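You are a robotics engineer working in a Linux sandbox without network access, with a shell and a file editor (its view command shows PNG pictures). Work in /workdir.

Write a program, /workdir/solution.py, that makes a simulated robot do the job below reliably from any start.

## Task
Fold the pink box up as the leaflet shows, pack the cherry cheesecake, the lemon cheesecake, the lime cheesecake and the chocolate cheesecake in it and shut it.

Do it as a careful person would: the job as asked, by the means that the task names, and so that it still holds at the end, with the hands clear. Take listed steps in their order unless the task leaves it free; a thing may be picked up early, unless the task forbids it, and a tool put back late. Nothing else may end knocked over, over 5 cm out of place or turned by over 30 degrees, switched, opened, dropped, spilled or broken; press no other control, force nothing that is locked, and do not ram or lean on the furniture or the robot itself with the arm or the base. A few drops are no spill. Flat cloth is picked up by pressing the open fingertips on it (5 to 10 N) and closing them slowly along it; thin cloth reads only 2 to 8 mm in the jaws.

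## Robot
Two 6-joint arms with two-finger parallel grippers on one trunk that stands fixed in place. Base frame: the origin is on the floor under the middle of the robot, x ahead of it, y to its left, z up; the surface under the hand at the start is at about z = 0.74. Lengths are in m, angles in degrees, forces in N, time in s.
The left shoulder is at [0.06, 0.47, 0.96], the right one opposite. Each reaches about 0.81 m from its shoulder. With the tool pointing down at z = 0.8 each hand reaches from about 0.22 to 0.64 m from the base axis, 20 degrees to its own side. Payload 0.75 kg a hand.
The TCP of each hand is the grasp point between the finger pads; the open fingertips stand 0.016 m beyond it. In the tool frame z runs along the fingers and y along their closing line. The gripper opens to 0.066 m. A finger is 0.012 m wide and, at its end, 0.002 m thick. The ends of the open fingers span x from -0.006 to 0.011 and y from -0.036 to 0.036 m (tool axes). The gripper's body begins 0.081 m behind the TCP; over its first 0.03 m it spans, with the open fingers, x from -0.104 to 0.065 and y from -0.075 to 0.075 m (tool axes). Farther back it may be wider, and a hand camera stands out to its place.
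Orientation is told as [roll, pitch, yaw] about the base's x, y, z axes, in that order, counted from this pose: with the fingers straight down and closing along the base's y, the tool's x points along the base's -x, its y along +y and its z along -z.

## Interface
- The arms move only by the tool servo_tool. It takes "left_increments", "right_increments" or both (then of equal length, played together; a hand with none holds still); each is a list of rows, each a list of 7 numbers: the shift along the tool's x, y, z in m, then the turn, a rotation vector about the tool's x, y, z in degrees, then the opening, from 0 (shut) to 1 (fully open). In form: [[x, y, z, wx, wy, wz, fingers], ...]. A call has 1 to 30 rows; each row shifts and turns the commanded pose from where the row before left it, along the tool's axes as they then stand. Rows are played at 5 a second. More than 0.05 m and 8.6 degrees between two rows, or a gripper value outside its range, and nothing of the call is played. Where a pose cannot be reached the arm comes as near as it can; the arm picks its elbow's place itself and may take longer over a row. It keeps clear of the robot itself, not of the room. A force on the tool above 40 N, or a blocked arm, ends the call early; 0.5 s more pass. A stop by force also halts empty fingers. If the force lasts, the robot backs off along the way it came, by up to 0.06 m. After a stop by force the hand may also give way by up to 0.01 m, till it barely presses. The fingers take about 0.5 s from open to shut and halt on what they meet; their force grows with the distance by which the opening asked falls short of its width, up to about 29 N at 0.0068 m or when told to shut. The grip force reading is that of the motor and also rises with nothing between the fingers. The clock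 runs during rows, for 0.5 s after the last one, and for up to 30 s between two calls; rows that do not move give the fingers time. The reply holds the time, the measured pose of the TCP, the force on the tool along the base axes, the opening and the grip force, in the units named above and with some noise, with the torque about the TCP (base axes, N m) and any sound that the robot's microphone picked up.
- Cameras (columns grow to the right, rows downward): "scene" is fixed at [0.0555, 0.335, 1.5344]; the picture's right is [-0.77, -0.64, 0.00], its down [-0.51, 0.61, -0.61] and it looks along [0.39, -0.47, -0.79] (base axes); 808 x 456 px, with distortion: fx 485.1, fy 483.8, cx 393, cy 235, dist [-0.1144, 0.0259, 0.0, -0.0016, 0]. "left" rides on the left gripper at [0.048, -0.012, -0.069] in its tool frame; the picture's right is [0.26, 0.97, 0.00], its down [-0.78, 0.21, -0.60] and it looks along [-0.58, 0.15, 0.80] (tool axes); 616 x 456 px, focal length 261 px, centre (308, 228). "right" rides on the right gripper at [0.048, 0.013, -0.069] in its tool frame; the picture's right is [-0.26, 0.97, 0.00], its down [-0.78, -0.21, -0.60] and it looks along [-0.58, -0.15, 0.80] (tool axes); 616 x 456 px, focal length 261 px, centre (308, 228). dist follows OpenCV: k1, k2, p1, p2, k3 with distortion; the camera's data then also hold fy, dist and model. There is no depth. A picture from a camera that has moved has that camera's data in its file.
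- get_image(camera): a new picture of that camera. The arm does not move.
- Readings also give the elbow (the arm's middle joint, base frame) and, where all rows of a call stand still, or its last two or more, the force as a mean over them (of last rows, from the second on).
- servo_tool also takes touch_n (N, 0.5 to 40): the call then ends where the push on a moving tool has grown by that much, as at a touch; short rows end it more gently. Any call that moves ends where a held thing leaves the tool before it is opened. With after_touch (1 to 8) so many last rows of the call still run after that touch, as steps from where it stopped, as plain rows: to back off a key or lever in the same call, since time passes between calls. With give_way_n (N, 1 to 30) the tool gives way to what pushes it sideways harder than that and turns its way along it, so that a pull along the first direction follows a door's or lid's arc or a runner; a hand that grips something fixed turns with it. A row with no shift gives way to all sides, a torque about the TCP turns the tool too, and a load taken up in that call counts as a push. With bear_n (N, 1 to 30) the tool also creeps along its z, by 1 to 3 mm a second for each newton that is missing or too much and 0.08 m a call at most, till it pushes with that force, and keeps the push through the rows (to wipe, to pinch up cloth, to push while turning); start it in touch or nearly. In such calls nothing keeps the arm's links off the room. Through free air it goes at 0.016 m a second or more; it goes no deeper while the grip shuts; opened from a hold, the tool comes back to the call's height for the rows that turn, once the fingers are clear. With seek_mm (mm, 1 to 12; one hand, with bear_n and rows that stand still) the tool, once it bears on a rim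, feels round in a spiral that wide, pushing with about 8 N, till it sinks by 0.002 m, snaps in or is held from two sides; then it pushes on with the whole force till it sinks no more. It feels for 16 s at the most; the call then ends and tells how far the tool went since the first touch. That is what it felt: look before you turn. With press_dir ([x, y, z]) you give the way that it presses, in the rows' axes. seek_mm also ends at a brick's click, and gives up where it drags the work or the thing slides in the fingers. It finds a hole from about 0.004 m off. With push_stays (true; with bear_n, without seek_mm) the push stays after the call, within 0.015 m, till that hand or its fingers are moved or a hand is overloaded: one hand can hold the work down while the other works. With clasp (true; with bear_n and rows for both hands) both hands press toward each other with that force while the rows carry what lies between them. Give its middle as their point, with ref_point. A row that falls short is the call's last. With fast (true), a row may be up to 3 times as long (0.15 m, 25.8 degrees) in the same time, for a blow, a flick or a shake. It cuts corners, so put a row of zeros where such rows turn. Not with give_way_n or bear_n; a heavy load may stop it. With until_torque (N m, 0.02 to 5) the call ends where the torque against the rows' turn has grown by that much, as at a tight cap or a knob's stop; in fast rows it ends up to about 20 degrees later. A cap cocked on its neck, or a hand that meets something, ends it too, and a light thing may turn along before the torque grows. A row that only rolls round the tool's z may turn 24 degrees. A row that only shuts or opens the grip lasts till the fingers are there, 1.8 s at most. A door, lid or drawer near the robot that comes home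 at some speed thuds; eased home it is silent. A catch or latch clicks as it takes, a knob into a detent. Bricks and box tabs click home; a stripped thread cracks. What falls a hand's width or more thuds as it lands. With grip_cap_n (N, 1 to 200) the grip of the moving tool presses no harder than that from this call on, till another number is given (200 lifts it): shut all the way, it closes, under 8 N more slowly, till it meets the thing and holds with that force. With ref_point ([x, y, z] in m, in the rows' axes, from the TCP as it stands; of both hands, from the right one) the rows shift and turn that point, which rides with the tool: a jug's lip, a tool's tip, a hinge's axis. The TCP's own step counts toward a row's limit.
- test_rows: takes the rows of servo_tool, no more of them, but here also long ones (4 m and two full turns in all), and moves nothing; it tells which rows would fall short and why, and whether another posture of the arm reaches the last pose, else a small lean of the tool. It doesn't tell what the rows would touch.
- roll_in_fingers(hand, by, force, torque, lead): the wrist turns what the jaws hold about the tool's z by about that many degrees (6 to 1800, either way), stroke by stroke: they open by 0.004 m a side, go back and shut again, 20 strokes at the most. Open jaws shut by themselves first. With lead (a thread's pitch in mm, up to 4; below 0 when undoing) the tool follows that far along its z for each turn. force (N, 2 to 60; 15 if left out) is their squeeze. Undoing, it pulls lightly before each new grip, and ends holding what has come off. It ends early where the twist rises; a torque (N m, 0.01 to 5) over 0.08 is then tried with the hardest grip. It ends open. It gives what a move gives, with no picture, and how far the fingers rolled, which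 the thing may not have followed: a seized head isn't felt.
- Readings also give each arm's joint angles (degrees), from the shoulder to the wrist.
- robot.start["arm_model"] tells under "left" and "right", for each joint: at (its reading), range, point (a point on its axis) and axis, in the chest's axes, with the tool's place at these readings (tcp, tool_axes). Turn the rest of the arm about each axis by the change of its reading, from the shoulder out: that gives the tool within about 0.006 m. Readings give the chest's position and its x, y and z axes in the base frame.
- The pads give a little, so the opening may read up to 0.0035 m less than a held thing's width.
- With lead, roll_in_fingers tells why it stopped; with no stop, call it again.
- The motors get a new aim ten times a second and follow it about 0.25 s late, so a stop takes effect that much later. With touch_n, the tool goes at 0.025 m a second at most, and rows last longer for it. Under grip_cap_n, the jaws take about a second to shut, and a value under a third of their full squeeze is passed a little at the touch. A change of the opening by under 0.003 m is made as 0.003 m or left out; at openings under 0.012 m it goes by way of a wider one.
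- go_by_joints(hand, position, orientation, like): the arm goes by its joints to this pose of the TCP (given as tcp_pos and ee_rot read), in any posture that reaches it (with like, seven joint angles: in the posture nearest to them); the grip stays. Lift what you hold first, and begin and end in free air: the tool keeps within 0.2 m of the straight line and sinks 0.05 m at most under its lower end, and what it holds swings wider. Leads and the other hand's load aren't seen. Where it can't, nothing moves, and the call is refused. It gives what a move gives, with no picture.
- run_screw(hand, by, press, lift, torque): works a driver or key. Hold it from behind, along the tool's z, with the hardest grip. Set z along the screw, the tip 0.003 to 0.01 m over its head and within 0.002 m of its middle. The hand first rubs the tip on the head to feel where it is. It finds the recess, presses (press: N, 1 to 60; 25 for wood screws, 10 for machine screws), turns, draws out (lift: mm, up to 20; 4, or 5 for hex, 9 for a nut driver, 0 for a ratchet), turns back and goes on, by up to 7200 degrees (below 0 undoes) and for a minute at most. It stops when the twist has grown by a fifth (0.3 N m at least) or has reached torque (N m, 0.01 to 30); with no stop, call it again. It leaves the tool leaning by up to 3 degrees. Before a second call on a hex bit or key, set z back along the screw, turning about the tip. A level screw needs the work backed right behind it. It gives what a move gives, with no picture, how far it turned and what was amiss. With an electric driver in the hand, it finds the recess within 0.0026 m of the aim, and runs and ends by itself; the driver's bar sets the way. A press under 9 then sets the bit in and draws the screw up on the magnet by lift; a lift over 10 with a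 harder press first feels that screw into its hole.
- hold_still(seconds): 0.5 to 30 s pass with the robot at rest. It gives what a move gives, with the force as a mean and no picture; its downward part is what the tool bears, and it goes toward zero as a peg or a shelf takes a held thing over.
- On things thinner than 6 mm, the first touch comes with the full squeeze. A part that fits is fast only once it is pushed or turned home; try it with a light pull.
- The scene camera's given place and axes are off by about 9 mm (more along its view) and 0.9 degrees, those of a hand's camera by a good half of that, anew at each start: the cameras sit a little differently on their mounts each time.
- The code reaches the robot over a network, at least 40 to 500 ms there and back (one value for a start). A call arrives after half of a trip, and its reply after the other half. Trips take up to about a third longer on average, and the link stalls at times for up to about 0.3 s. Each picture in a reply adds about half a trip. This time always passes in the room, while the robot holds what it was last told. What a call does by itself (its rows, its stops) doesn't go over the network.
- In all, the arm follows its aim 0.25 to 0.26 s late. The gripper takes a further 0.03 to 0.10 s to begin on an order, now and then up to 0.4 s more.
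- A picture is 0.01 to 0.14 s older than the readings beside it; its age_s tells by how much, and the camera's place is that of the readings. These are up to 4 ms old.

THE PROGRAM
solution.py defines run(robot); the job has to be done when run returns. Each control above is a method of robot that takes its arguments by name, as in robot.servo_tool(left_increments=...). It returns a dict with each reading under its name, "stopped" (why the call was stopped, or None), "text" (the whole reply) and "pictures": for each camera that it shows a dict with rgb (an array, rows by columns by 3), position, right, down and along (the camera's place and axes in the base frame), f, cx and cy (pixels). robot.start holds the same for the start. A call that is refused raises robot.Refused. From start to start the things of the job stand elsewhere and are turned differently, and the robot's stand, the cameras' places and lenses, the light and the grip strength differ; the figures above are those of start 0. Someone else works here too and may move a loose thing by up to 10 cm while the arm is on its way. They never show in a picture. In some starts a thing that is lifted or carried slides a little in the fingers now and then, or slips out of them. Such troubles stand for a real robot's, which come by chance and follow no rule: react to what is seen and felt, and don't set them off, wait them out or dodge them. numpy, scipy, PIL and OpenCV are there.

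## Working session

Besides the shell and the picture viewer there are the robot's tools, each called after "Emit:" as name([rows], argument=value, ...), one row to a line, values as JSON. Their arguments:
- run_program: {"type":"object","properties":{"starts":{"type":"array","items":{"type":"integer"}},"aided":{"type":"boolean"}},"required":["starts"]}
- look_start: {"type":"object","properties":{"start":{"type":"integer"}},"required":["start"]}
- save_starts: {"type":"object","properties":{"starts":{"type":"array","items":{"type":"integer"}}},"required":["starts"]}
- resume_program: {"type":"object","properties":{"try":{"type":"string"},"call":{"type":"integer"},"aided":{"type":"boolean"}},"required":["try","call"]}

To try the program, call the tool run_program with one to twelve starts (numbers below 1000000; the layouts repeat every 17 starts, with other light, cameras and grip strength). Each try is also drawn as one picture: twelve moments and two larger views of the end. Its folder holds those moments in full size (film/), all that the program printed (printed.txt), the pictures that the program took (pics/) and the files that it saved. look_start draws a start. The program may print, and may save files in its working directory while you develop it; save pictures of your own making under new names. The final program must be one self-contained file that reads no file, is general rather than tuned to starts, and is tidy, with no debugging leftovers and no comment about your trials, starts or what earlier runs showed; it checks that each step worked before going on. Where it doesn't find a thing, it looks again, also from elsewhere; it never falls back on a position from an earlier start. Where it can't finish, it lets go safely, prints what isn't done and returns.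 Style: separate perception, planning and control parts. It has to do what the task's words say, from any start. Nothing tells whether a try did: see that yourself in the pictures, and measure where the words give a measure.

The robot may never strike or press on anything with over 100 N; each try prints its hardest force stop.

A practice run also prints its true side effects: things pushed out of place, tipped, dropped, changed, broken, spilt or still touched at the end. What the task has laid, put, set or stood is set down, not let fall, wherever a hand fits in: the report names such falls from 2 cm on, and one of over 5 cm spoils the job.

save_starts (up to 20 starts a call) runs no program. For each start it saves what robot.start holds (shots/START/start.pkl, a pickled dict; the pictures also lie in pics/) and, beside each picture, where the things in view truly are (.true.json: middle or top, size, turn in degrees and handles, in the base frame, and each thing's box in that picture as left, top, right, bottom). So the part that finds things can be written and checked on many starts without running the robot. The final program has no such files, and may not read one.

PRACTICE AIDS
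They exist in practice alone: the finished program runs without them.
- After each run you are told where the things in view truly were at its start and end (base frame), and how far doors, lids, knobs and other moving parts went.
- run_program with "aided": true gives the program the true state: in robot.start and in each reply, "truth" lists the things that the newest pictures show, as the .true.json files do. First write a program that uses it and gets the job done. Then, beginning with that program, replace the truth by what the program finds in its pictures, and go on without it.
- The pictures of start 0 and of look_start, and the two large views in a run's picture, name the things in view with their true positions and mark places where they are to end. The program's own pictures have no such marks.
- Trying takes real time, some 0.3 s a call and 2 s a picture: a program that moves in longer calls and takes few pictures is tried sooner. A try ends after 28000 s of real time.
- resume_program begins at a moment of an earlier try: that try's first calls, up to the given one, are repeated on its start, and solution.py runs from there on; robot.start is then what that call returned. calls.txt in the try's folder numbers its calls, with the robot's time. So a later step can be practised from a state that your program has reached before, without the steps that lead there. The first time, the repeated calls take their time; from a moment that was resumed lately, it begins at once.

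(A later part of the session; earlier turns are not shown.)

```bash
cd /workdir; ls; ls src; wc -l src/*.py; cat src/base.py src/boxmodel.py
```

```text
o.sh
pics
runs
shots
solution.py
src
start0
tmp
__pycache__
base.py
boxmodel.py
cakes.py
core.py
dev.py
exp1.py
job.py
   39 src/base.py
  145 src/boxmodel.py
   55 src/cakes.py
  273 src/core.py
   49 src/dev.py
   25 src/exp1.py
  309 src/job.py
  895 total
import numpy as np, pickle, cv2, os, time
from scipy.spatial.transform import Rotation as Rot
DOWN=np.diag([-1.,1.,-1.])
sind=lambda a:np.sin(np.radians(a));cosd=lambda a:np.cos(np.radians(a));tand=lambda a:np.tan(np.radians(a))
def rot(v): return Rot.from_rotvec(v).as_matrix()
def rotvec(R): return Rot.from_matrix(R).as_rotvec()
def rpy2R(rpy): return Rot.from_euler('xyz',rpy,degrees=True).as_matrix()@DOWN
def pose(R=np.eye(3),p=(0,0,0)):
    T=np.eye(4);T[:3,:3]=R;T[:3,3]=p;return T
def inv(T): return pose(T[:3,:3].T,-T[:3,:3].T@T[:3,3])
def read_pose(r,h): return pose(rpy2R(r[h+'_ee_rot']),r[h+'_tcp_pos'])
def cam_pose(c):
    R=np.array([c['right'],c['down'],c['along']]).T
    u,_,v=np.linalg.svd(R); return pose(u@v,c['position'])
class Kin:
    J=[0,1,3,4,5,6]
    def __init__(s,st,h):
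        m=st['arm_model'][h];C=pose(np.array(st['chest axes']).T,st['chest position'])
        C=pose(np.eye(3),[0,0,0.96])
        s.q0=np.radians(m['at'])[s.J];s.lim=np.radians(m['range'])[s.J]
        s.pt=np.array(m['point'])[s.J]+C[:3,3];s.ax=np.array(m['axis'])[s.J];s.ax/=np.linalg.norm(s.ax,axis=1)[:,None]
        u,_,v=np.linalg.svd(np.array(m['tool_axes']).T)
        s.T0=C@pose(u@v,m['tcp'])
    def fk(s,q,jac=False):
        T=np.eye(4);A=[];P=[]
        for a,p,d in zip(s.ax,s.pt,q-s.q0):
            A.append(T[:3,:3]@a);P.append(T[:3,:3]@p+T[:3,3]);R=cv2.Rodrigues(a*d)[0];T=T@pose(R,p-R@p)
        T=T@s.T0
        if not jac:return T
        A=np.array(A);P=np.array(P)
        return T,np.vstack([np.cross(A,T[:3,3]-P).T,A.T]),P
    def ik(s,T,q):
        q=q.copy()
        for _ in range(60):
            F,J,_p=s.fk(q,True);e=np.r_[T[:3,3]-F[:3,3],cv2.Rodrigues(T[:3,:3]@F[:3,:3].T)[0].ravel()]
            if np.abs(e).max()<1e-6:break
            d=np.linalg.solve(J.T@J+1e-6*np.eye(6),J.T@e);q+=d*min(1,0.3/np.abs(d).max())
            q=np.clip(q,s.lim[:,0],s.lim[:,1])
        return q,np.abs(e).max()
from base import *
CARD=0.003
def _mirror(half): return half+[(-x,y) for x,y in half[::-1]]
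def _panels():
    """name -> (parent, hinge point, hinge axis, convex pieces), flat, in mm"""
    P={'base':(None,(0,0),(0,0,0),[_mirror([(81.5,-79),(81.5,79)])]),
       'front':('base',(0,-79),(-1,0,0),[_mirror([(83,-128.3),(83,-79)])]),
       'top':('front',(0,-128.3),(-1,0,0),[_mirror([(79.5,-134.8),(79.5,-128.3)])]),
       'inner':('top',(0,-134.8),(-1,0,0),[_mirror([(76.5,-182.5),(79.5,-134.8)])]+
                [[(s*29,-182.5),(s*30,-185.7),(s*60,-185.7),(s*61,-182.5)] for s in(1,-1)]),
       'back':('base',(0,79),(1,0,0),[_mirror([(81.5,79),(81.5,128.3)])]),
       'lid':('back',(0,128.3),(1,0,0),[_mirror([(77.1,128.3),(77.1,276.2)])]),
       'flap':('lid',(0,276.2),(1,0,0),[_mirror([(72,276.2),(60.5,317)])])}
    for s,n in((1,'R'),(-1,'L')):
        f=lambda q:[[(s*x,y) for x,y in q]]
        P['side'+n]=('base',(s*81.5,0),(0,-s,0),f([(81.5,-75.75),(130.7,-75.75),(130.7,75.75),(81.5,75.75)]))
        P['fear'+n]=('side'+n,(0,-75.75),(-1,0,0),f([(85,-75.75),(85,-135.5),(119,-135.5),(129,-116),(129,-75.75)]))
        P['bear'+n]=('side'+n,(0,75.75),(1,0,0),f([(85,75.75),(129,75.75),(129,114),(119,133),(85,133)]))
        P['wing'+n]=('lid',(s*77.1,0),(0,-s,0),f([(77.1,135.5),(85,137),(92,142),(103,154),(117.5,181),(117.5,254),(77.1,269.5)]))
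    return P
PANELS=_panels();NAMES=list(PANELS);IDX={n:i for i,n in enumerate(NAMES)}
SLOTS=[[(s*26.5,-75),(s*63,-75),(s*63,-70),(s*26.5,-70)] for s in(1,-1)]
def _ccw(q):
    q=np.array(q,float)/1000
    return q if np.sum(q[:,0]*np.roll(q[:,1],-1)-q[:,1]*np.roll(q[:,0],-1))>0 else q[::-1]
def _chain(n): return [] if PANELS[n][0] is None else _chain(PANELS[n][0])+[IDX[n]]
MOVES=np.array([[j in _chain(n) for j in range(len(NAMES))] for n in NAMES],float)
def build():
    global PIECES,EDGE
    PIECES=[];rows=[]
    for i,n in enumerate(NAMES):
        for q,hole in [(q,False) for q in PANELS[n][3]]+[(q,True) for q in SLOTS if n=='base']:
            q=_ccw(q);d=np.roll(q,-1,0)-q;L=np.linalg.norm(d,axis=1);d/=L[:,None];out=np.c_[d[:,1],-d[:,0],0*L]
            if not hole:
                PIECES.append((i,np.vstack([out,[0,0,1],[0,0,-1]]),np.r_[np.sum(out[:,:2]*q,1),CARD,0],q))
            for a,e,l,o in zip(q,d,L,out):
                k=max(1,int(l/0.004))
                for t in (np.arange(k)+.5)/k*l:
                    for z,f in((0,-1),(CARD,1)): rows.append([i,*(a+e*t),z,*e,0,*(-o if hole else o),f,hole])
    EDGE=np.array(rows)
build()
def frames(ang):
    """pose of every panel (flat coordinates -> box frame); ang in radians, ordered as NAMES"""
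    F=[np.eye(4)];H=[(np.zeros(3),np.zeros(3))]
    for n,a in zip(NAMES[1:],ang[1:]):
        par,p,ax,_=PANELS[n];p=np.array([p[0]/1000,p[1]/1000,CARD/2]);ax=np.array(ax,float)
        R=cv2.Rodrigues(ax*a)[0];G=F[IDX[par]]
        F.append(G@pose(R,p-R@p));H.append((G[:3,:3]@p+G[:3,3],G[:3,:3]@ax))
    return np.array(F),np.array(H)
def angles(**deg):
    a=np.zeros(len(NAMES))
    for k,v in deg.items():a[IDX[k]]=np.radians(v)
    return a
def cast(F,eye,dirs):
    """depth factor and panel of the first hit of each ray (inf, -1 for none)"""
    best=np.full(len(dirs),np.inf);who=np.full(len(dirs),-1)
    for i,N,c,_ in PIECES:
        Nw=N@F[i,:3,:3].T;gap=c-Nw@(eye-F[i,:3,3]);den=dirs@Nw.T
        den[np.abs(den)<1e-12]=1e-12;t=gap/den
        lo=np.where(den<0,t,0).max(1);hi=np.where(den>0,t,np.inf).min(1)
        hit=(lo<hi)&(lo<best);best[hit]=lo[hit];who[hit]=i
    return best,who
class Picture:
    def __init__(s,c):
        s.rgb=np.asarray(c['rgb'],np.float32);s.given=cam_pose(c);s.h,s.w=s.rgb.shape[:2]
        s.f=np.array([c['f'],c.get('fy',c['f'])]);s.c=np.array([c['cx'],c['cy']])-0.5
        s.dist=np.array(c['dist'],float) if c.get('dist') is not None else None
        s.soft=cv2.GaussianBlur(s.rgb,(0,0),0.7)
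        b=cv2.GaussianBlur(s.rgb,(0,0),1.0);L=np.log(b+4)
        s.pink=L[...,0]+L[...,2]-2*L[...,1];s.lum=b[...,0]
    def pixel(s,X):
        x=X[...,:2]/np.maximum(X[...,2:],1e-3)
        if s.dist is not None:
            k1,k2,p1,p2,k3=s.dist;r=np.minimum(np.sum(x*x,-1),2.0);a,b=x[...,0],x[...,1]
            x=x*(1+k1*r+k2*r*r+k3*r**3)[...,None]+np.stack([2*p1*a*b+p2*(r+2*a*a),p1*(r+2*b*b)+2*p2*a*b],-1)
        return x*s.f+s.c
    def ray(s,uv):
        x=(np.asarray(uv,float)-s.c)/s.f
        if s.dist is not None: x=cv2.undistortPoints(x.reshape(-1,1,2),np.eye(3),s.dist).reshape(x.shape)
        return np.concatenate([x,np.ones(x.shape[:-1]+(1,))],-1)
    def at(s,img,uv):
        m=uv.reshape(len(uv),-1,2).astype(np.float32)
        o=cv2.remap(img,m[...,0],m[...,1],cv2.INTER_LINEAR,borderMode=cv2.BORDER_REPLICATE)
        return o.reshape(uv.shape[:-1]+img.shape[2:])
    def inside(s,uv,m=2): return (uv[...,0]>m)&(uv[...,1]>m)&(uv[...,0]<s.w-1-m)&(uv[...,1]<s.h-1-m)
def contours(pic,C,ang):
    """visible outline points of the card as seen by a camera at C (box frame)"""
    F,H=frames(ang);k=EDGE[:,0].astype(int);R=F[k,:3,:3];eye=C[:3,3]
    X=np.einsum('nij,nj->ni',R,EDGE[:,1:4])+F[k,:3,3];E=np.einsum('nij,nj->ni',R,EDGE[:,4:7])
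    O=np.einsum('nij,nj->ni',R,EDGE[:,7:10]);N=R[:,:,2]*EDGE[:,10:11];V=eye-X
    keep=np.sum(N*V,1)>0
    Xc=-V@C[:3,:3];uv=pic.pixel(Xc);keep&=(Xc[:,2]>0.03)&pic.inside(uv,4)&(np.abs(Xc[:,:2]).max(1)<1.3*Xc[:,2])
    X,E,O,N,V,k,Xc,uv,hole=(a[keep] for a in(X,E,O,N,V,k,Xc,uv,EDGE[:,11]>0))
    m=np.cross(V,E);m/=np.linalg.norm(m,axis=1)[:,None]+1e-12;m*=np.sign(np.sum(m*O,1))[:,None]
    t=pic.pixel(Xc+1e-4*E@C[:3,:3])-uv;tl=np.linalg.norm(t,axis=1)+1e-12;n=np.c_[t[:,1],-t[:,0]]/tl[:,None]
    gain=np.sum(n*(pic.pixel(Xc+1e-4*m@C[:3,:3])-uv),1)/1e-4;n*=np.sign(gain)[:,None];gain=np.abs(gain)+1e-6
    rim=np.clip(-np.sum(m*N,1),0,1)*CARD*gain
    d=np.vstack([-V,-V+m*((1.0+rim)/gain)[:,None],-V+m*((3.0+rim)/gain)[:,None]]);dep,who=cast(F,eye,d);dep=dep.reshape(3,-1);who=who.reshape(3,-1)
    dist=np.linalg.norm(V,axis=1);clear=(1-dep[0])*dist<0.0007
    outer=(who[1]<0)&(who[2]<0)|hole&(who[2]==0)&(gain>900)
    step=~outer&~hole&((np.minimum(dep[1],dep[2])-1)*dist>0.006)&(who[1]>=0)&(who[2]>=0)
    ok=clear&(outer|step)&(tl*gain**-1/1e-4>0.25)
    return dict(X=X[ok],m=m[ok],n=n[ok],uv=uv[ok],gain=gain[ok],k=k[ok],outer=outer[ok],H=H,dist=dist[ok])
def search(pic,c,reach,level):
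    """offset (px) of the picture's edge from each outline point, and its weight"""
    s=np.arange(-reach-3,reach+3.01,0.5);uv=c['uv'][:,None]+s[None,:,None]*c['n'][:,None]
    if not len(uv):return np.zeros(0),np.zeros(0)
    pk=pic.at(pic.pink,uv);lum=pic.at(pic.lum,uv);col=pic.at(pic.soft,uv);good=pic.inside(uv,1)&(lum>level[1])
    i=np.arange(6,len(s)-6);both=good[:,i-5]&good[:,i+5]&good[:,i]
    near=np.exp(-0.5*(s[i]/(reach*0.8))**2)
    drop=np.clip(pk[:,i-3]-pk[:,i+3],0,None)*(pk[:,i-5]>level[0])*(pk[:,i+5]<level[0]-0.08)*both
    g=np.log(lum+4);g2=np.log(col[...,0]+4);jump=np.abs(g2[:,i-2]-g2[:,i+2])*(pk[:,i-5]>level[0])*(pk[:,i+5]>level[0])*both
    score=np.where(c['outer'][:,None],drop,jump);j=np.argmax(score*near,1);r=np.arange(len(j));best=score[r,j];j=j+6
    a,b=col[r,j-5],col[r,j+5];w=col[r[:,None],j[:,None]+np.arange(-5,6)]
    mix=np.einsum('nsc,nc->ns',w-b[:,None],a-b)/(np.sum((a-b)**2,1)[:,None]+1e-6)
    mix=np.clip(mix,0,1);off=s[j-5]+0.5*(mix.sum(1)-0.5)
    off=np.where(c['outer'],off,s[j])
    weight=np.where(c['outer'],best>0.12,0.5*(best>0.05))
    return off,weight
def levels(pic):
    """pinkness above which a pixel is card, and brightness below which it is the robot"""
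    lit=pic.lum>0.3*np.percentile(pic.lum,90)
    v=pic.pink[lit];h,e=np.histogram(v,np.arange(0.2,0.56,0.02));peak=e[np.argmax(h)]+0.01
    card=lit&(np.abs(pic.pink-peak)<0.06)
    return peak-0.13,0.25*np.median(pic.lum[card]) if card.any() else 30
def refine(pic,C,ang,free=(),reaches=(12,8,5,3,2,2),prior=None):
    """camera pose in the box frame and fold angles that put the outline on the picture's edges"""
    C=C.copy();ang=ang.copy();level=levels(pic);fi=[IDX[n] for n in free];C0=C.copy();a0=ang.copy()
    W=np.diag(1/np.r_[[0.03]*3,[0.15]*3,[0.5]*len(fi)]**2)
    for reach in reaches:
        c=contours(pic,C,ang);off,w=search(pic,c,reach,level)
        J=np.c_[-c['m'],-np.cross(c['X']-C[:3,3],c['m'])]
        for j in fi: J=np.c_[J,np.sum(np.cross(c['H'][j,1],c['X']-c['H'][j,0])*c['m'],1)*MOVES[c['k'],j]]
        J=J*c['gain'][:,None];d=np.zeros(J.shape[1]);now=np.r_[C[:3,3]-C0[:3,3],rotvec(C[:3,:3]@C0[:3,:3].T),(ang-a0)[fi]]
        for it in range(6):
            r=off-J@d;u=w/(1+(r/(reach/4*(2 if it==0 else 1)))**2)**2
            A=J.T@(J*u[:,None])+W;d=np.linalg.solve(A,J.T@(u*off)-W@now)
        C[:3,3]+=d[:3];C[:3,:3]=rot(d[3:6])@C[:3,:3];ang[fi]+=d[6:]
    r=off-J@d
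    return C,ang,dict(c=c,r=r,w=w,n=int(np.sum((w>0)&(np.abs(r)<1))),of=len(r),rms=float(np.sqrt(np.mean(r[(w>0)&(np.abs(r)<1.5)]**2))),cov=np.linalg.inv(A))
def draw(pic,C,ang,z=2,fit=None):
    o=cv2.resize(np.clip(pic.rgb[...,::-1]*1.15,0,255).astype(np.uint8),None,fx=z,fy=z,interpolation=cv2.INTER_CUBIC)
    c=contours(pic,C,ang)
    for uv,ou in zip(c['uv'],c['outer']): cv2.circle(o,tuple(((uv+.5)*z-.5).round().astype(int)),1,(0,255,0) if ou else (255,255,0),-1)
    return o
```

```bash
cd /workdir; cat src/core.py
```

```text
from boxmodel import *
HANDS=('left','right');TABLE=0.74;OPEN=0.066
TIP=np.array([0.0025,0,0.016])
def unit(v): v=np.asarray(v,float);return v/np.linalg.norm(v)
def apply(T,p): return np.asarray(p,float)@T[:3,:3].T+T[:3,3]
def cuboid(x,y,z): return np.array([(a,b,c) for a in x for b in y for c in z],float)/1000
def hand_parts(h,width):
    """convex pieces of a gripper in its tool frame"""
    blade=np.vstack([cuboid((-2.4,7.4),(0,1.8),(16,)),cuboid((-24,29),(5,25),(-44,))])
    heel=np.vstack([cuboid((-24,29),(5,25),(-44,)),cuboid((-20,25),(5,34),(-80,))])
    P=[(p+[0,width/2,0])*[1,s,1] for s in(1,-1) for p in(blade,heel)];y=13 if h=='right' else -13
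    return P+[cuboid((-24,28),(-75,75),(-81,-118)),cuboid((40,65),(y-11,y+11),(-66,-88)),cuboid((-108,-55),(-23,23),(-95,-150)),cuboid((-36,26),(-26,26),(-118,-215))]
STIFF=np.array([165.,210,300,80,150,13])
class Arm:
    """kinematics by the readings, the commanded pose, and the joints' play"""
    def __init__(s,st,h):
        s.h=h;s.kin=Kin(st,h);s.cmd=read_pose(st,h);s.q=s.kin.q0.copy();s.grip=1.0;s.read(st)
        s.aim=s.q.copy();s.way=np.zeros(6);s.mount=inv(s.tcp)@cam_pose(st['pictures'][h]);s.push=np.zeros(6)
        s.fr=np.radians(np.r_[0,1.25,0.35,0,0,0,0.17,1.1,0.47,0.15,0.25,0.18,2.0,1.7])
        s.frP=np.diag(np.radians(np.r_[0.03,0.25,0.2,0.1,0.1,0.05,0.05,0.25,0.12,0.05,0.08,0.05,1,0.5])**2)
    def read(s,r):
        h=s.h;s.tcp=read_pose(r,h);s.q=s.kin.ik(s.tcp,np.radians(r[h+'_joint angles'])[Kin.J])[0]
        s.width=r[h+'_grip_width'];s.force=np.array(r.get(h+'_mean force',r[h+'_force']));s.squeeze=r[h+'_grip_force']
    def play(s,q,way):
        """matrix that takes the sag and friction figures to (reading - command) of each joint"""
        P=s.kin.fk(q,True)[2];far=np.hypot(*(P[4]-P[1])[:2])-0.45
        A=np.c_[np.eye(6),-np.diag(way),np.zeros((6,2))];A[1,12:]=far,-way[1]*far
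        return A
    def command(s,q,push):
        """pose to command so that the joints come to q and the tool pushes with this wrench"""
        s.way=np.clip(s.way+(q-s.aim)/np.radians(0.12),-1,1);s.aim=q;s.push=push
        size=np.linalg.norm(push[:3]);way=s.way*(1-0.5*min(1,size/18))
        J=s.kin.fk(q,True)[1];rub=np.linalg.lstsq(J.T,STIFF*((s.play(q,0*way)-s.play(q,way))@s.fr),rcond=1e-3)[0]
        if size>1:push=push*min(1,max(10,31-rub[:3]@push[:3]/size)/size)
        return s.kin.fk(q-s.play(q,way)@s.fr+J.T@push/STIFF)
    def learn(s,moved):
        qc,err=s.kin.ik(s.cmd,s.q);short=(s.aim-s.q)*s.way>np.radians(0.05)
        use=(np.abs(s.way)>0.99)&((moved*s.way>np.radians(0.3))|short)
        if err>1e-4 or not use.any():return
        A=s.play(s.q,s.way)[use];r=(s.q-qc)[use]-A@s.fr
        if np.abs(r).max()>np.radians(2.0):return
        s.frP+=np.diag(np.radians(np.r_[.01,.06,.04,.02,.02,.02,.01,.05,.03,.01,.01,.01,0,0])**2)
        K=s.frP@A.T@np.linalg.inv(A@s.frP@A.T+np.diag(np.radians([.06,.15,.15,.1,.1,.15])[use]**2))
        s.fr+=K@r;s.frP-=K@A@s.frP
SL={'left':0,'right':18};SC=36;BX=42;AN=47
class World:
    """one Kalman filter for the arms' errors, the cameras' mounts, the box's pose and its folds"""
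    WANDER=np.radians([0.25,0.25,0.3,0.45,0.45,0.4])
    def __init__(s,st,arms):
        s.arms=arms;n=AN+len(NAMES);s.x=np.zeros(n);s.x[BX+2]=TABLE
        hand=np.r_[np.radians([1.5,1.2,1.2,3,3,3]),s.WANDER,0.004,0.004,0.007,[0.006]*3]
        s.P=np.diag(np.r_[hand,hand,[0.01]*3,[0.012]*3,0.03,0.03,0.0005,0.15,1e-5,[1e-4]*len(NAMES)]**2)
        s.seen={h:arms[h].q.copy() for h in HANDS};s.scene=cam_pose(st['pictures']['scene'])
    @property
    def ang(s):return s.x[AN:]
    @property
    def box(s):return pose(rot([0,0,s.x[BX+3]]),s.x[BX:BX+3])
    def deg(s,n):return float(np.degrees(s.ang[IDX[n]]))
    def offset(s,h,q):
        i=SL[h];return s.x[i:i+6]+s.x[i+6:i+12]*s.keep(h,q)
    def keep(s,h,q):return np.exp(-np.linalg.norm(q-s.seen[h])/1.2)
    def tool(s,h):
        a=s.arms[h];return a.kin.fk(a.q+s.offset(h,a.q))
    def drift(s,h):
        q=s.arms[h].q;k=s.keep(h,q);i=slice(SL[h]+6,SL[h]+12)
        s.x[i]*=k;s.P[i]*=k;s.P[:,i]*=k;s.P[i,i]+=np.diag(s.WANDER**2*(1-k*k)+np.radians(0.03)**2);s.seen[h]=q.copy()
    def loosen(s,i,sigma,value=None):
        s.P[i,i]+=sigma**2
        if value is not None:
            s.P[i]=0;s.P[:,i]=0;s.P[i,i]=sigma**2;s.x[i]=value
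    def nudge(s,shift,turn):
        for i,v in((BX,shift),(BX+1,shift),(BX+3,turn)):s.loosen(i,v)
    def expect(s,n,deg,sigma):s.loosen(AN+IDX[n],np.radians(sigma),np.radians(deg))
    def camera(s,name,q=None):
        """true pose of a camera, and its change with the state"""
        J=np.zeros((6,len(s.x)))
        if name=='scene':T,i=s.scene,SC
        else:
            a=s.arms[name];k=SL[name];F,Jq,P=a.kin.fk(q+s.x[k:k+6]+s.x[k+6:k+12],True);T=F@a.mount;i=k+12
        C=T@pose(rot(s.x[i+3:i+6]),s.x[i:i+3]);J[:3,i:i+3]=T[:3,:3];J[3:,i+3:i+6]=T[:3,:3]
        if name!='scene':J[:,k:k+6]=J[:,k+6:k+12]=np.vstack([np.cross(Jq[3:].T,C[:3,3]-P).T,Jq[3:]])
        return C,J
    def shot(s,name,c):
        pic=Picture(c);pic.name=name;pic.q=None;pic.level=levels(pic)
        if name!='scene':
            a=s.arms[name];pic.q=a.kin.ik(pic.given@inv(a.mount),a.q)[0];s.drift(name)
        C,_=s.camera(name,pic.q);m=np.zeros((pic.h,pic.w),np.uint8)
        for h in HANDS:
            T=inv(C)@s.tool(h)
            for part in hand_parts(h,s.arms[h].width)[:2 if False else 8]:
                X=apply(T,part)
                if h==name and len(part)==8 and X[:,2].min()<0.012:continue
                if X[:,2].min()>0.005:cv2.fillConvexPoly(m,cv2.convexHull(np.clip(pic.pixel(X),-3000,3000).astype(np.int32)),1)
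        pic.robot=cv2.dilate(m,np.ones((5,5),np.uint8))>0;pic.lum=np.where(pic.robot&(pic.pink<pic.level[0]),0,pic.lum).astype(np.float32)
        return pic
    def solve(s,measure,reaches,noise):
        """iterated robust update; measure(reach) gives the Jacobian, the offsets and the weights"""
        x0=s.x.copy();W=np.linalg.inv(s.P)
        for reach in reaches:
            J,off,w=measure(reach);d=np.zeros(len(x0));sig=max(noise,reach/5)
            for it in range(6):
                r=off-J@d;u=w/(1+(r/(reach/4*(2 if it==0 else 1)))**2)**2/sig**2
                A=J.T@(J*u[:,None])+W;d=np.linalg.solve(A,J.T@(u*off)-W@(s.x-x0))
            s.x+=d
        s.P=np.linalg.inv(A);s.P=(s.P+s.P.T)/2
        return off-J@d,w
    def fit_box(s,pics,reaches=(12,8,5,3,2.5)):
        def one(pic,reach):
            C,Jc=s.camera(pic.name,pic.q);B=s.box;c=contours(pic,inv(B)@C,s.ang);off,w=search(pic,c,reach,pic.level)
            X=apply(B,c['X']);m=c['m']@B[:3,:3].T;J=-np.c_[m,np.cross(X-C[:3,3],m)]@Jc
            J[:,BX:BX+3]=m;J[:,BX+3]=np.cross(X-B[:3,3],m)[:,2]
            J[:,AN:]=np.einsum('njc,nc->nj',np.cross(c['H'][None,:,1],c['X'][:,None]-c['H'][None,:,0]),c['m'])*MOVES[c['k']]
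            pic.c_last=c;pic.open=pic.at(pic.lum,c['uv']+2*c['n'])>pic.level[1] if len(off) else w>0
            return J*c['gain'][:,None],off,w
        r,w=s.solve(lambda reach:[np.concatenate(a) for a in zip(*(one(p,reach) for p in pics))],reaches,1.2)
        hit=(w>0)&(np.abs(r)<1.2);k=np.concatenate([p.c_last['k'] for p in pics]);op=np.concatenate([p.open&p.c_last['outer'] for p in pics])
        s.support={n:(int(np.sum(hit&(k==i))),int(np.sum((op|hit)&(k==i)))) for i,n in enumerate(NAMES)}
        return int(np.sum(hit&op)),int(op.sum())
    def fit_fingers(s,pic):
        h=pic.name;a=s.arms[h];i=SL[h]+12;X=[];D=[];O=[];mm=lambda x,y,z,g:np.array([x,g*(a.width*500+y),z])/1000
        for g in(1,-1):
            for p,q,t,o in(((7.4,FT,16),FO,np.linspace(.08,.75,14),(1,0,0)),((FB,0,16),FI,np.linspace(.08,1.2,18),(-1,-g,0)),((7.4,0,16),(FB,0,16),np.linspace(.25,.8,6),(0,-g,.3))):
                p,q=mm(*p,g),mm(*q,g);X+=list(p+t[:,None]*(q-p));D+=[q-p]*len(t);O+=[o]*len(t)
        X,D,O=np.array(X),np.array(D),np.array(O,float);red=pic.soft[...,0].copy()
        def view(m,Y):return pic.pixel(apply(inv(a.mount@pose(rot(m[3:]),m[:3])),Y))
        def measure(reach):
            m=s.x[i:i+6];u=view(m,X);t=view(m,X+0.01*D)-u;n=np.c_[t[:,1],-t[:,0]];n/=np.linalg.norm(n,axis=1)[:,None]
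            n*=np.sign(np.sum(n*(view(m,X+1e-3*O)-u),1))[:,None]
            st=np.arange(-reach-3,reach+3.01,.5);l=pic.at(red,u[:,None]+st[None,:,None]*n[:,None]);k=np.arange(6,len(st)-6)
            sc=np.log((l[:,k+4]+10)/(l[:,k-4]+10))*(l[:,k+4]>60);j=sc.argmax(1);r=np.arange(len(j));ok=sc[r,j]>.45;j+=6
            lo,hi=l[r,j-6],l[r,j+6];mix=np.clip((l[r[:,None],j[:,None]+np.arange(-6,7)]-hi[:,None])/(lo-hi+1e-6)[:,None],0,1)
            J=np.zeros((len(X),len(s.x)));J[:,i:i+6]=np.array([np.sum((view(m+e,X)-u)*n,1)/1e-6 for e in np.eye(6)*1e-6]).T
            return J,st[j-6]+.5*(mix.sum(1)-.5),ok*1.0
        r,w=s.solve(measure,(45,30,20,12,6,3),0.6)
        return float(np.mean((w>0)&(np.abs(r)<0.8)))
    def silhouette(s,pic,C,F,k=4):
        m=np.zeros((pic.h//k,pic.w//k),np.uint8);T=inv(C)@F
        for i,_,_,q in PIECES:
            X=q@T[i,:3,:2].T+T[i,:3,3]+T[i,:3,2]*CARD/2
            if X[:,2].max()>0.03:cv2.fillConvexPoly(m,np.clip((pic.pixel(X)+.5)/k*8-4,-3e4,3e4).astype(np.int32),1,shift=3)
        return m
    def evidence(s,pic,k=4):
        e=np.where(pic.lum<pic.level[1],0,np.where(pic.pink>pic.level[0],1,-1)).astype(np.float32)
        return cv2.resize(e,(pic.w//k,pic.h//k),interpolation=cv2.INTER_AREA)
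    def find_box(s,pics,spread=(0.12,0.12,0.6)):
        """coarse search of the box's place by its silhouette"""
        F=frames(s.ang)[0];V=[(p,s.camera(p.name,p.q)[0],s.evidence(p)) for p in pics];rng=np.random.default_rng(0)
        score=lambda b:sum(float(np.sum(e*s.silhouette(p,inv(pose(rot([0,0,b[2]]),[b[0],b[1],TABLE]))@C,F))) for p,C,e in V)
        B=s.x[[BX,BX+1,BX+3]]+rng.uniform(-1,1,(200,3))*spread;B[0]=s.x[[BX,BX+1,BX+3]];S=np.array([score(b) for b in B]);sp=np.array(spread)/3
        for it in range(9):
            top=np.argsort(-S)[:8];N=B[top][rng.integers(0,8,50)]+rng.normal(size=(50,3))*sp;sp*=0.65
            B=np.vstack([B[top],N]);S=np.r_[S[top],[score(b) for b in N]]
        for i,v,sg in zip((BX,BX+1,BX+3),B[np.argmax(S)],(0.03,0.03,0.15)):s.loosen(i,sg,v)
        return S.max()
FT,FB,FO,FI=1.75,-2.43,(15.43,19.41,-24),(-16.77,3.91,-24)
class Unreachable(Exception):pass
class Key:
    """a waypoint: true tool pose, jaw width (None keeps it), force to push with at a point of the tool"""
    def __init__(s,T,width=None,force=(0,0,0),at=(0,0,0),rows=0):
        s.T=T;s.width=width;s.push=np.r_[force,np.cross(T[:3,:3]@(TIP+at),force)];s.rows=rows
class Rig:
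    def __init__(s,robot,st):
        s.robot=robot;s.arms={h:Arm(st,h) for h in HANDS};s.w=World(st,s.arms);s.last=st
        s.goal={h:s.w.tool(h) for h in HANDS};s.calls=0;s.text=''
    def take(s,r):
        s.last=r;s.calls+=1
        for a in s.arms.values():a.read(r)
        extra=[l for l in r['text'].split('\n') if not l.startswith(('left_','right_','chest','t:','left joints','right joints','truth','stops so far'))]
        s.text+=' '.join(extra)
        if extra or r['stopped']:print('  !',r['t'],extra)
        if r['stopped']:
            for h in HANDS:s.resync(h)
    def resync(s,h):
        a=s.arms[h];a.cmd=a.tcp.copy();a.aim=a.q.copy();a.push=np.zeros(6);s.goal[h]=s.w.tool(h)
    def look(s,name):
        r=s.robot.get_image(camera=name);s.calls+=1;s.truth=r.get('truth')
        return s.w.shot(name,r['pictures'][name])
    def joints(s,h,T,q):
        q,err=s.arms[h].kin.ik(T,q+s.w.offset(h,q))
        if err>2e-3:raise Unreachable(f'{h} cannot reach {T[:3,3].round(3)} {err:.3f}')
        return q-s.w.offset(h,q)
    def posture(s,h,T):
        """joint readings for a pose, the forearm unrolled as far as can be"""
        a=s.arms[h];found=[]
        for roll in(0,-2.1,2.1):
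            try:found.append(s.joints(h,T,np.r_[a.q[:3],0,1.2,roll]))
            except Unreachable:continue
            if abs(found[-1][3])<1.5:return found[-1]
        if not found:raise Unreachable(f'{h} cannot reach {T[:3,3].round(3)}')
        return min(found,key=lambda q:abs(q[3]))
    def reaches(s,h,poses,margin=6):
        """whether the arm can go through these poses with its joints well within their range"""
        a=s.arms[h]
        try:
            q=s.posture(h,poses[0])
            for T in poses:
                q=s.joints(h,T,q);P=a.kin.fk(q,True)[2]
                if np.degrees(np.minimum(q-a.kin.lim[:,0],a.kin.lim[:,1]-q)).min()<margin or np.linalg.norm(P[4]-P[1])>0.59:return False
        except Unreachable:return False
        return True
    def path(s,h,keys,step,turn):
        """poses, openings and pushes, a row each, through the keys"""
        a=s.arms[h];A,g0,p0=s.goal[h],a.grip,a.push;out=[]
        for key in keys:
            if not isinstance(key,Key):key=Key(key)
            B=key.T;g=g0 if key.width is None else key.width/OPEN
            u,v=apply(A,TIP),apply(B,TIP);rv=rotvec(B[:3,:3]@A[:3,:3].T)
            n=int(np.ceil(max(np.linalg.norm(v-u)/step,np.degrees(np.linalg.norm(rv))/turn,np.linalg.norm((key.push-p0)[:3])/6,key.rows,1)))
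            for t in np.arange(1,n+1)/n:
                R=rot(rv*t)@A[:3,:3];out.append((pose(R,u+(v-u)*t-R@TIP),g,p0+(key.push-p0)*t))
            A,g0,p0=B,g,key.push
        return out
    def rows(s,h,path):
        a=s.arms[h];rows=[];Q=[a.aim]
        for T,g,push in path:Q.append(s.joints(h,T,Q[-1]))
        for (T,g,push),q in zip(path,Q[1:]):
            C=a.command(q,push);D=inv(a.cmd)@C;v=rotvec(D[:3,:3])
            k=int(max(np.linalg.norm(D[:3,3])/0.049,np.degrees(np.linalg.norm(v))/8.5))+1
            for i in range(k):rows.append([float(x) for x in(*(rot(-v*i/k)@D[:3,3]/k),*np.degrees(v/k),np.clip(g,0,1))])
            a.cmd=C;a.grip=g;s.goal[h]=T
        return rows
    def move(s,step=0.03,turn=7,rest=1,free=False,opts={},**keys):
        q0={h:s.arms[h].q.copy() for h in keys};R={h:s.rows(h,s.path(h,k if isinstance(k,list) else [k],step,turn)) for h,k in keys.items()}
        n=max(map(len,R.values()))+rest
        for h in R:R[h]+=[[0.]*6+[float(np.clip(s.arms[h].grip,0,1))]]*(n-len(R[h]))
        for i in range(0,n,30):
            s.take(s.robot.servo_tool(**{h+'_increments':R[h][i:i+30] for h in R},**opts))
            if s.last['stopped']:return False
        if free:
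            for h in R:s.arms[h].learn(s.arms[h].q-q0[h])
        return True
    def error(s,h):return apply(s.w.tool(h),TIP)-apply(s.goal[h],TIP)
    def rebase(s,h,T):
        """take T as the goal without counting the change as a movement of the joints"""
        a=s.arms[h];a.aim=s.joints(h,T,a.q);s.goal[h]=T
    def settle(s,h,tol=0.001,tries=3):
        """in free air: correct until the fingertips are at their goal"""
        for _ in range(tries):
            if np.linalg.norm(s.error(h))<tol:break
            s.arms[h].aim=s.arms[h].q.copy();s.move(free=True,**{h:s.goal[h]})
    def jump(s,h,T):
        """absolute move by joints; fixes the commanded pose"""
        a=s.arms[h];q0=a.q.copy();a.aim=q0;q=s.joints(h,T,q0);C=a.command(q,np.zeros(6))
        s.take(s.robot.go_by_joints(hand=h,position=C[:3,3].tolist(),orientation=Rot.from_matrix(C[:3,:3]@DOWN).as_euler('xyz',degrees=True).tolist(),like=np.degrees(np.insert(q,2,0)).tolist()))
        if not s.last['stopped']:a.cmd=C;s.goal[h]=T;a.learn(a.q-q0)
def grip_pose(tip,z,y,at=(0,0,0)):
    """tool pose with fingers along z, closing along y, and the point at (from between the tips) on tip"""
    z=unit(z);x=unit(np.cross(y,z));R=np.c_[x,np.cross(z,x),z];return pose(R,np.asarray(tip,float)-R@(TIP+at))
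from scipy.spatial import ConvexHull
import functools
@functools.lru_cache(maxsize=200)
def hand_shape(h,mm):
    """points along a gripper's edges, which piece each is on, and the pieces' faces"""
    pts=[];who=[];faces=[]
    for i,p in enumerate(hand_parts(h,mm/1000)):
        H=ConvexHull(p);faces.append(np.unique(H.equations.round(6),axis=0))
        for a,b in {tuple(sorted(e)) for t in H.simplices for e in((t[0],t[1]),(t[1],t[2]),(t[0],t[2]))}:
            e=np.linspace(p[a],p[b],int(np.linalg.norm(p[a]-p[b])/(0.008 if i in(0,2) else 0.015))+2);pts.append(e);who+=[i]*len(e)
    pts,k=np.unique(np.vstack(pts).round(5),axis=0,return_index=True)
    return pts,np.array(who)[k],faces
def box_gap(X,lo,hi):
    d=np.maximum(np.array(lo)-X,X-np.array(hi));return np.linalg.norm(np.maximum(d,0),axis=1)+np.minimum(d.max(1),0)
def hand_gap(X,h,T,width):
    Y=apply(inv(T),X);return np.min([(Y@f[:,:3].T+f[:,3]).max(1) for f in hand_shape(h,round(width*1000))[2]],0)
def card_gap(X,F):
    """distance of the points from each panel"""
    g=np.full((len(NAMES),len(X)),np.inf)
    for i,N,c,_ in PIECES:g[i]=np.minimum(g[i],(apply(inv(F[i]),X)@N.T-c).max(1))
    return g
def gaps(rig,h,T,width=None):
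    a=rig.arms[h];pts,who,_=hand_shape(h,round((a.width if width is None else width)*1000));X=apply(T,pts);o='left' if h=='right' else 'right'
    body=(who!=0)&(who!=2);cg=card_gap(apply(inv(rig.w.box),X[body]),frames(rig.w.ang)[0]).min(1)
    return dict(table=round(1e3*(X[body,2].min()-TABLE)),plat=round(1e3*box_gap(X,(-.3,-.6,0),(0.18,.6,.833)).min()),other=round(1e3*hand_gap(X,o,rig.goal[o],rig.arms[o].width).min()),card=(round(1e3*cg.min()),NAMES[cg.argmin()]))
```

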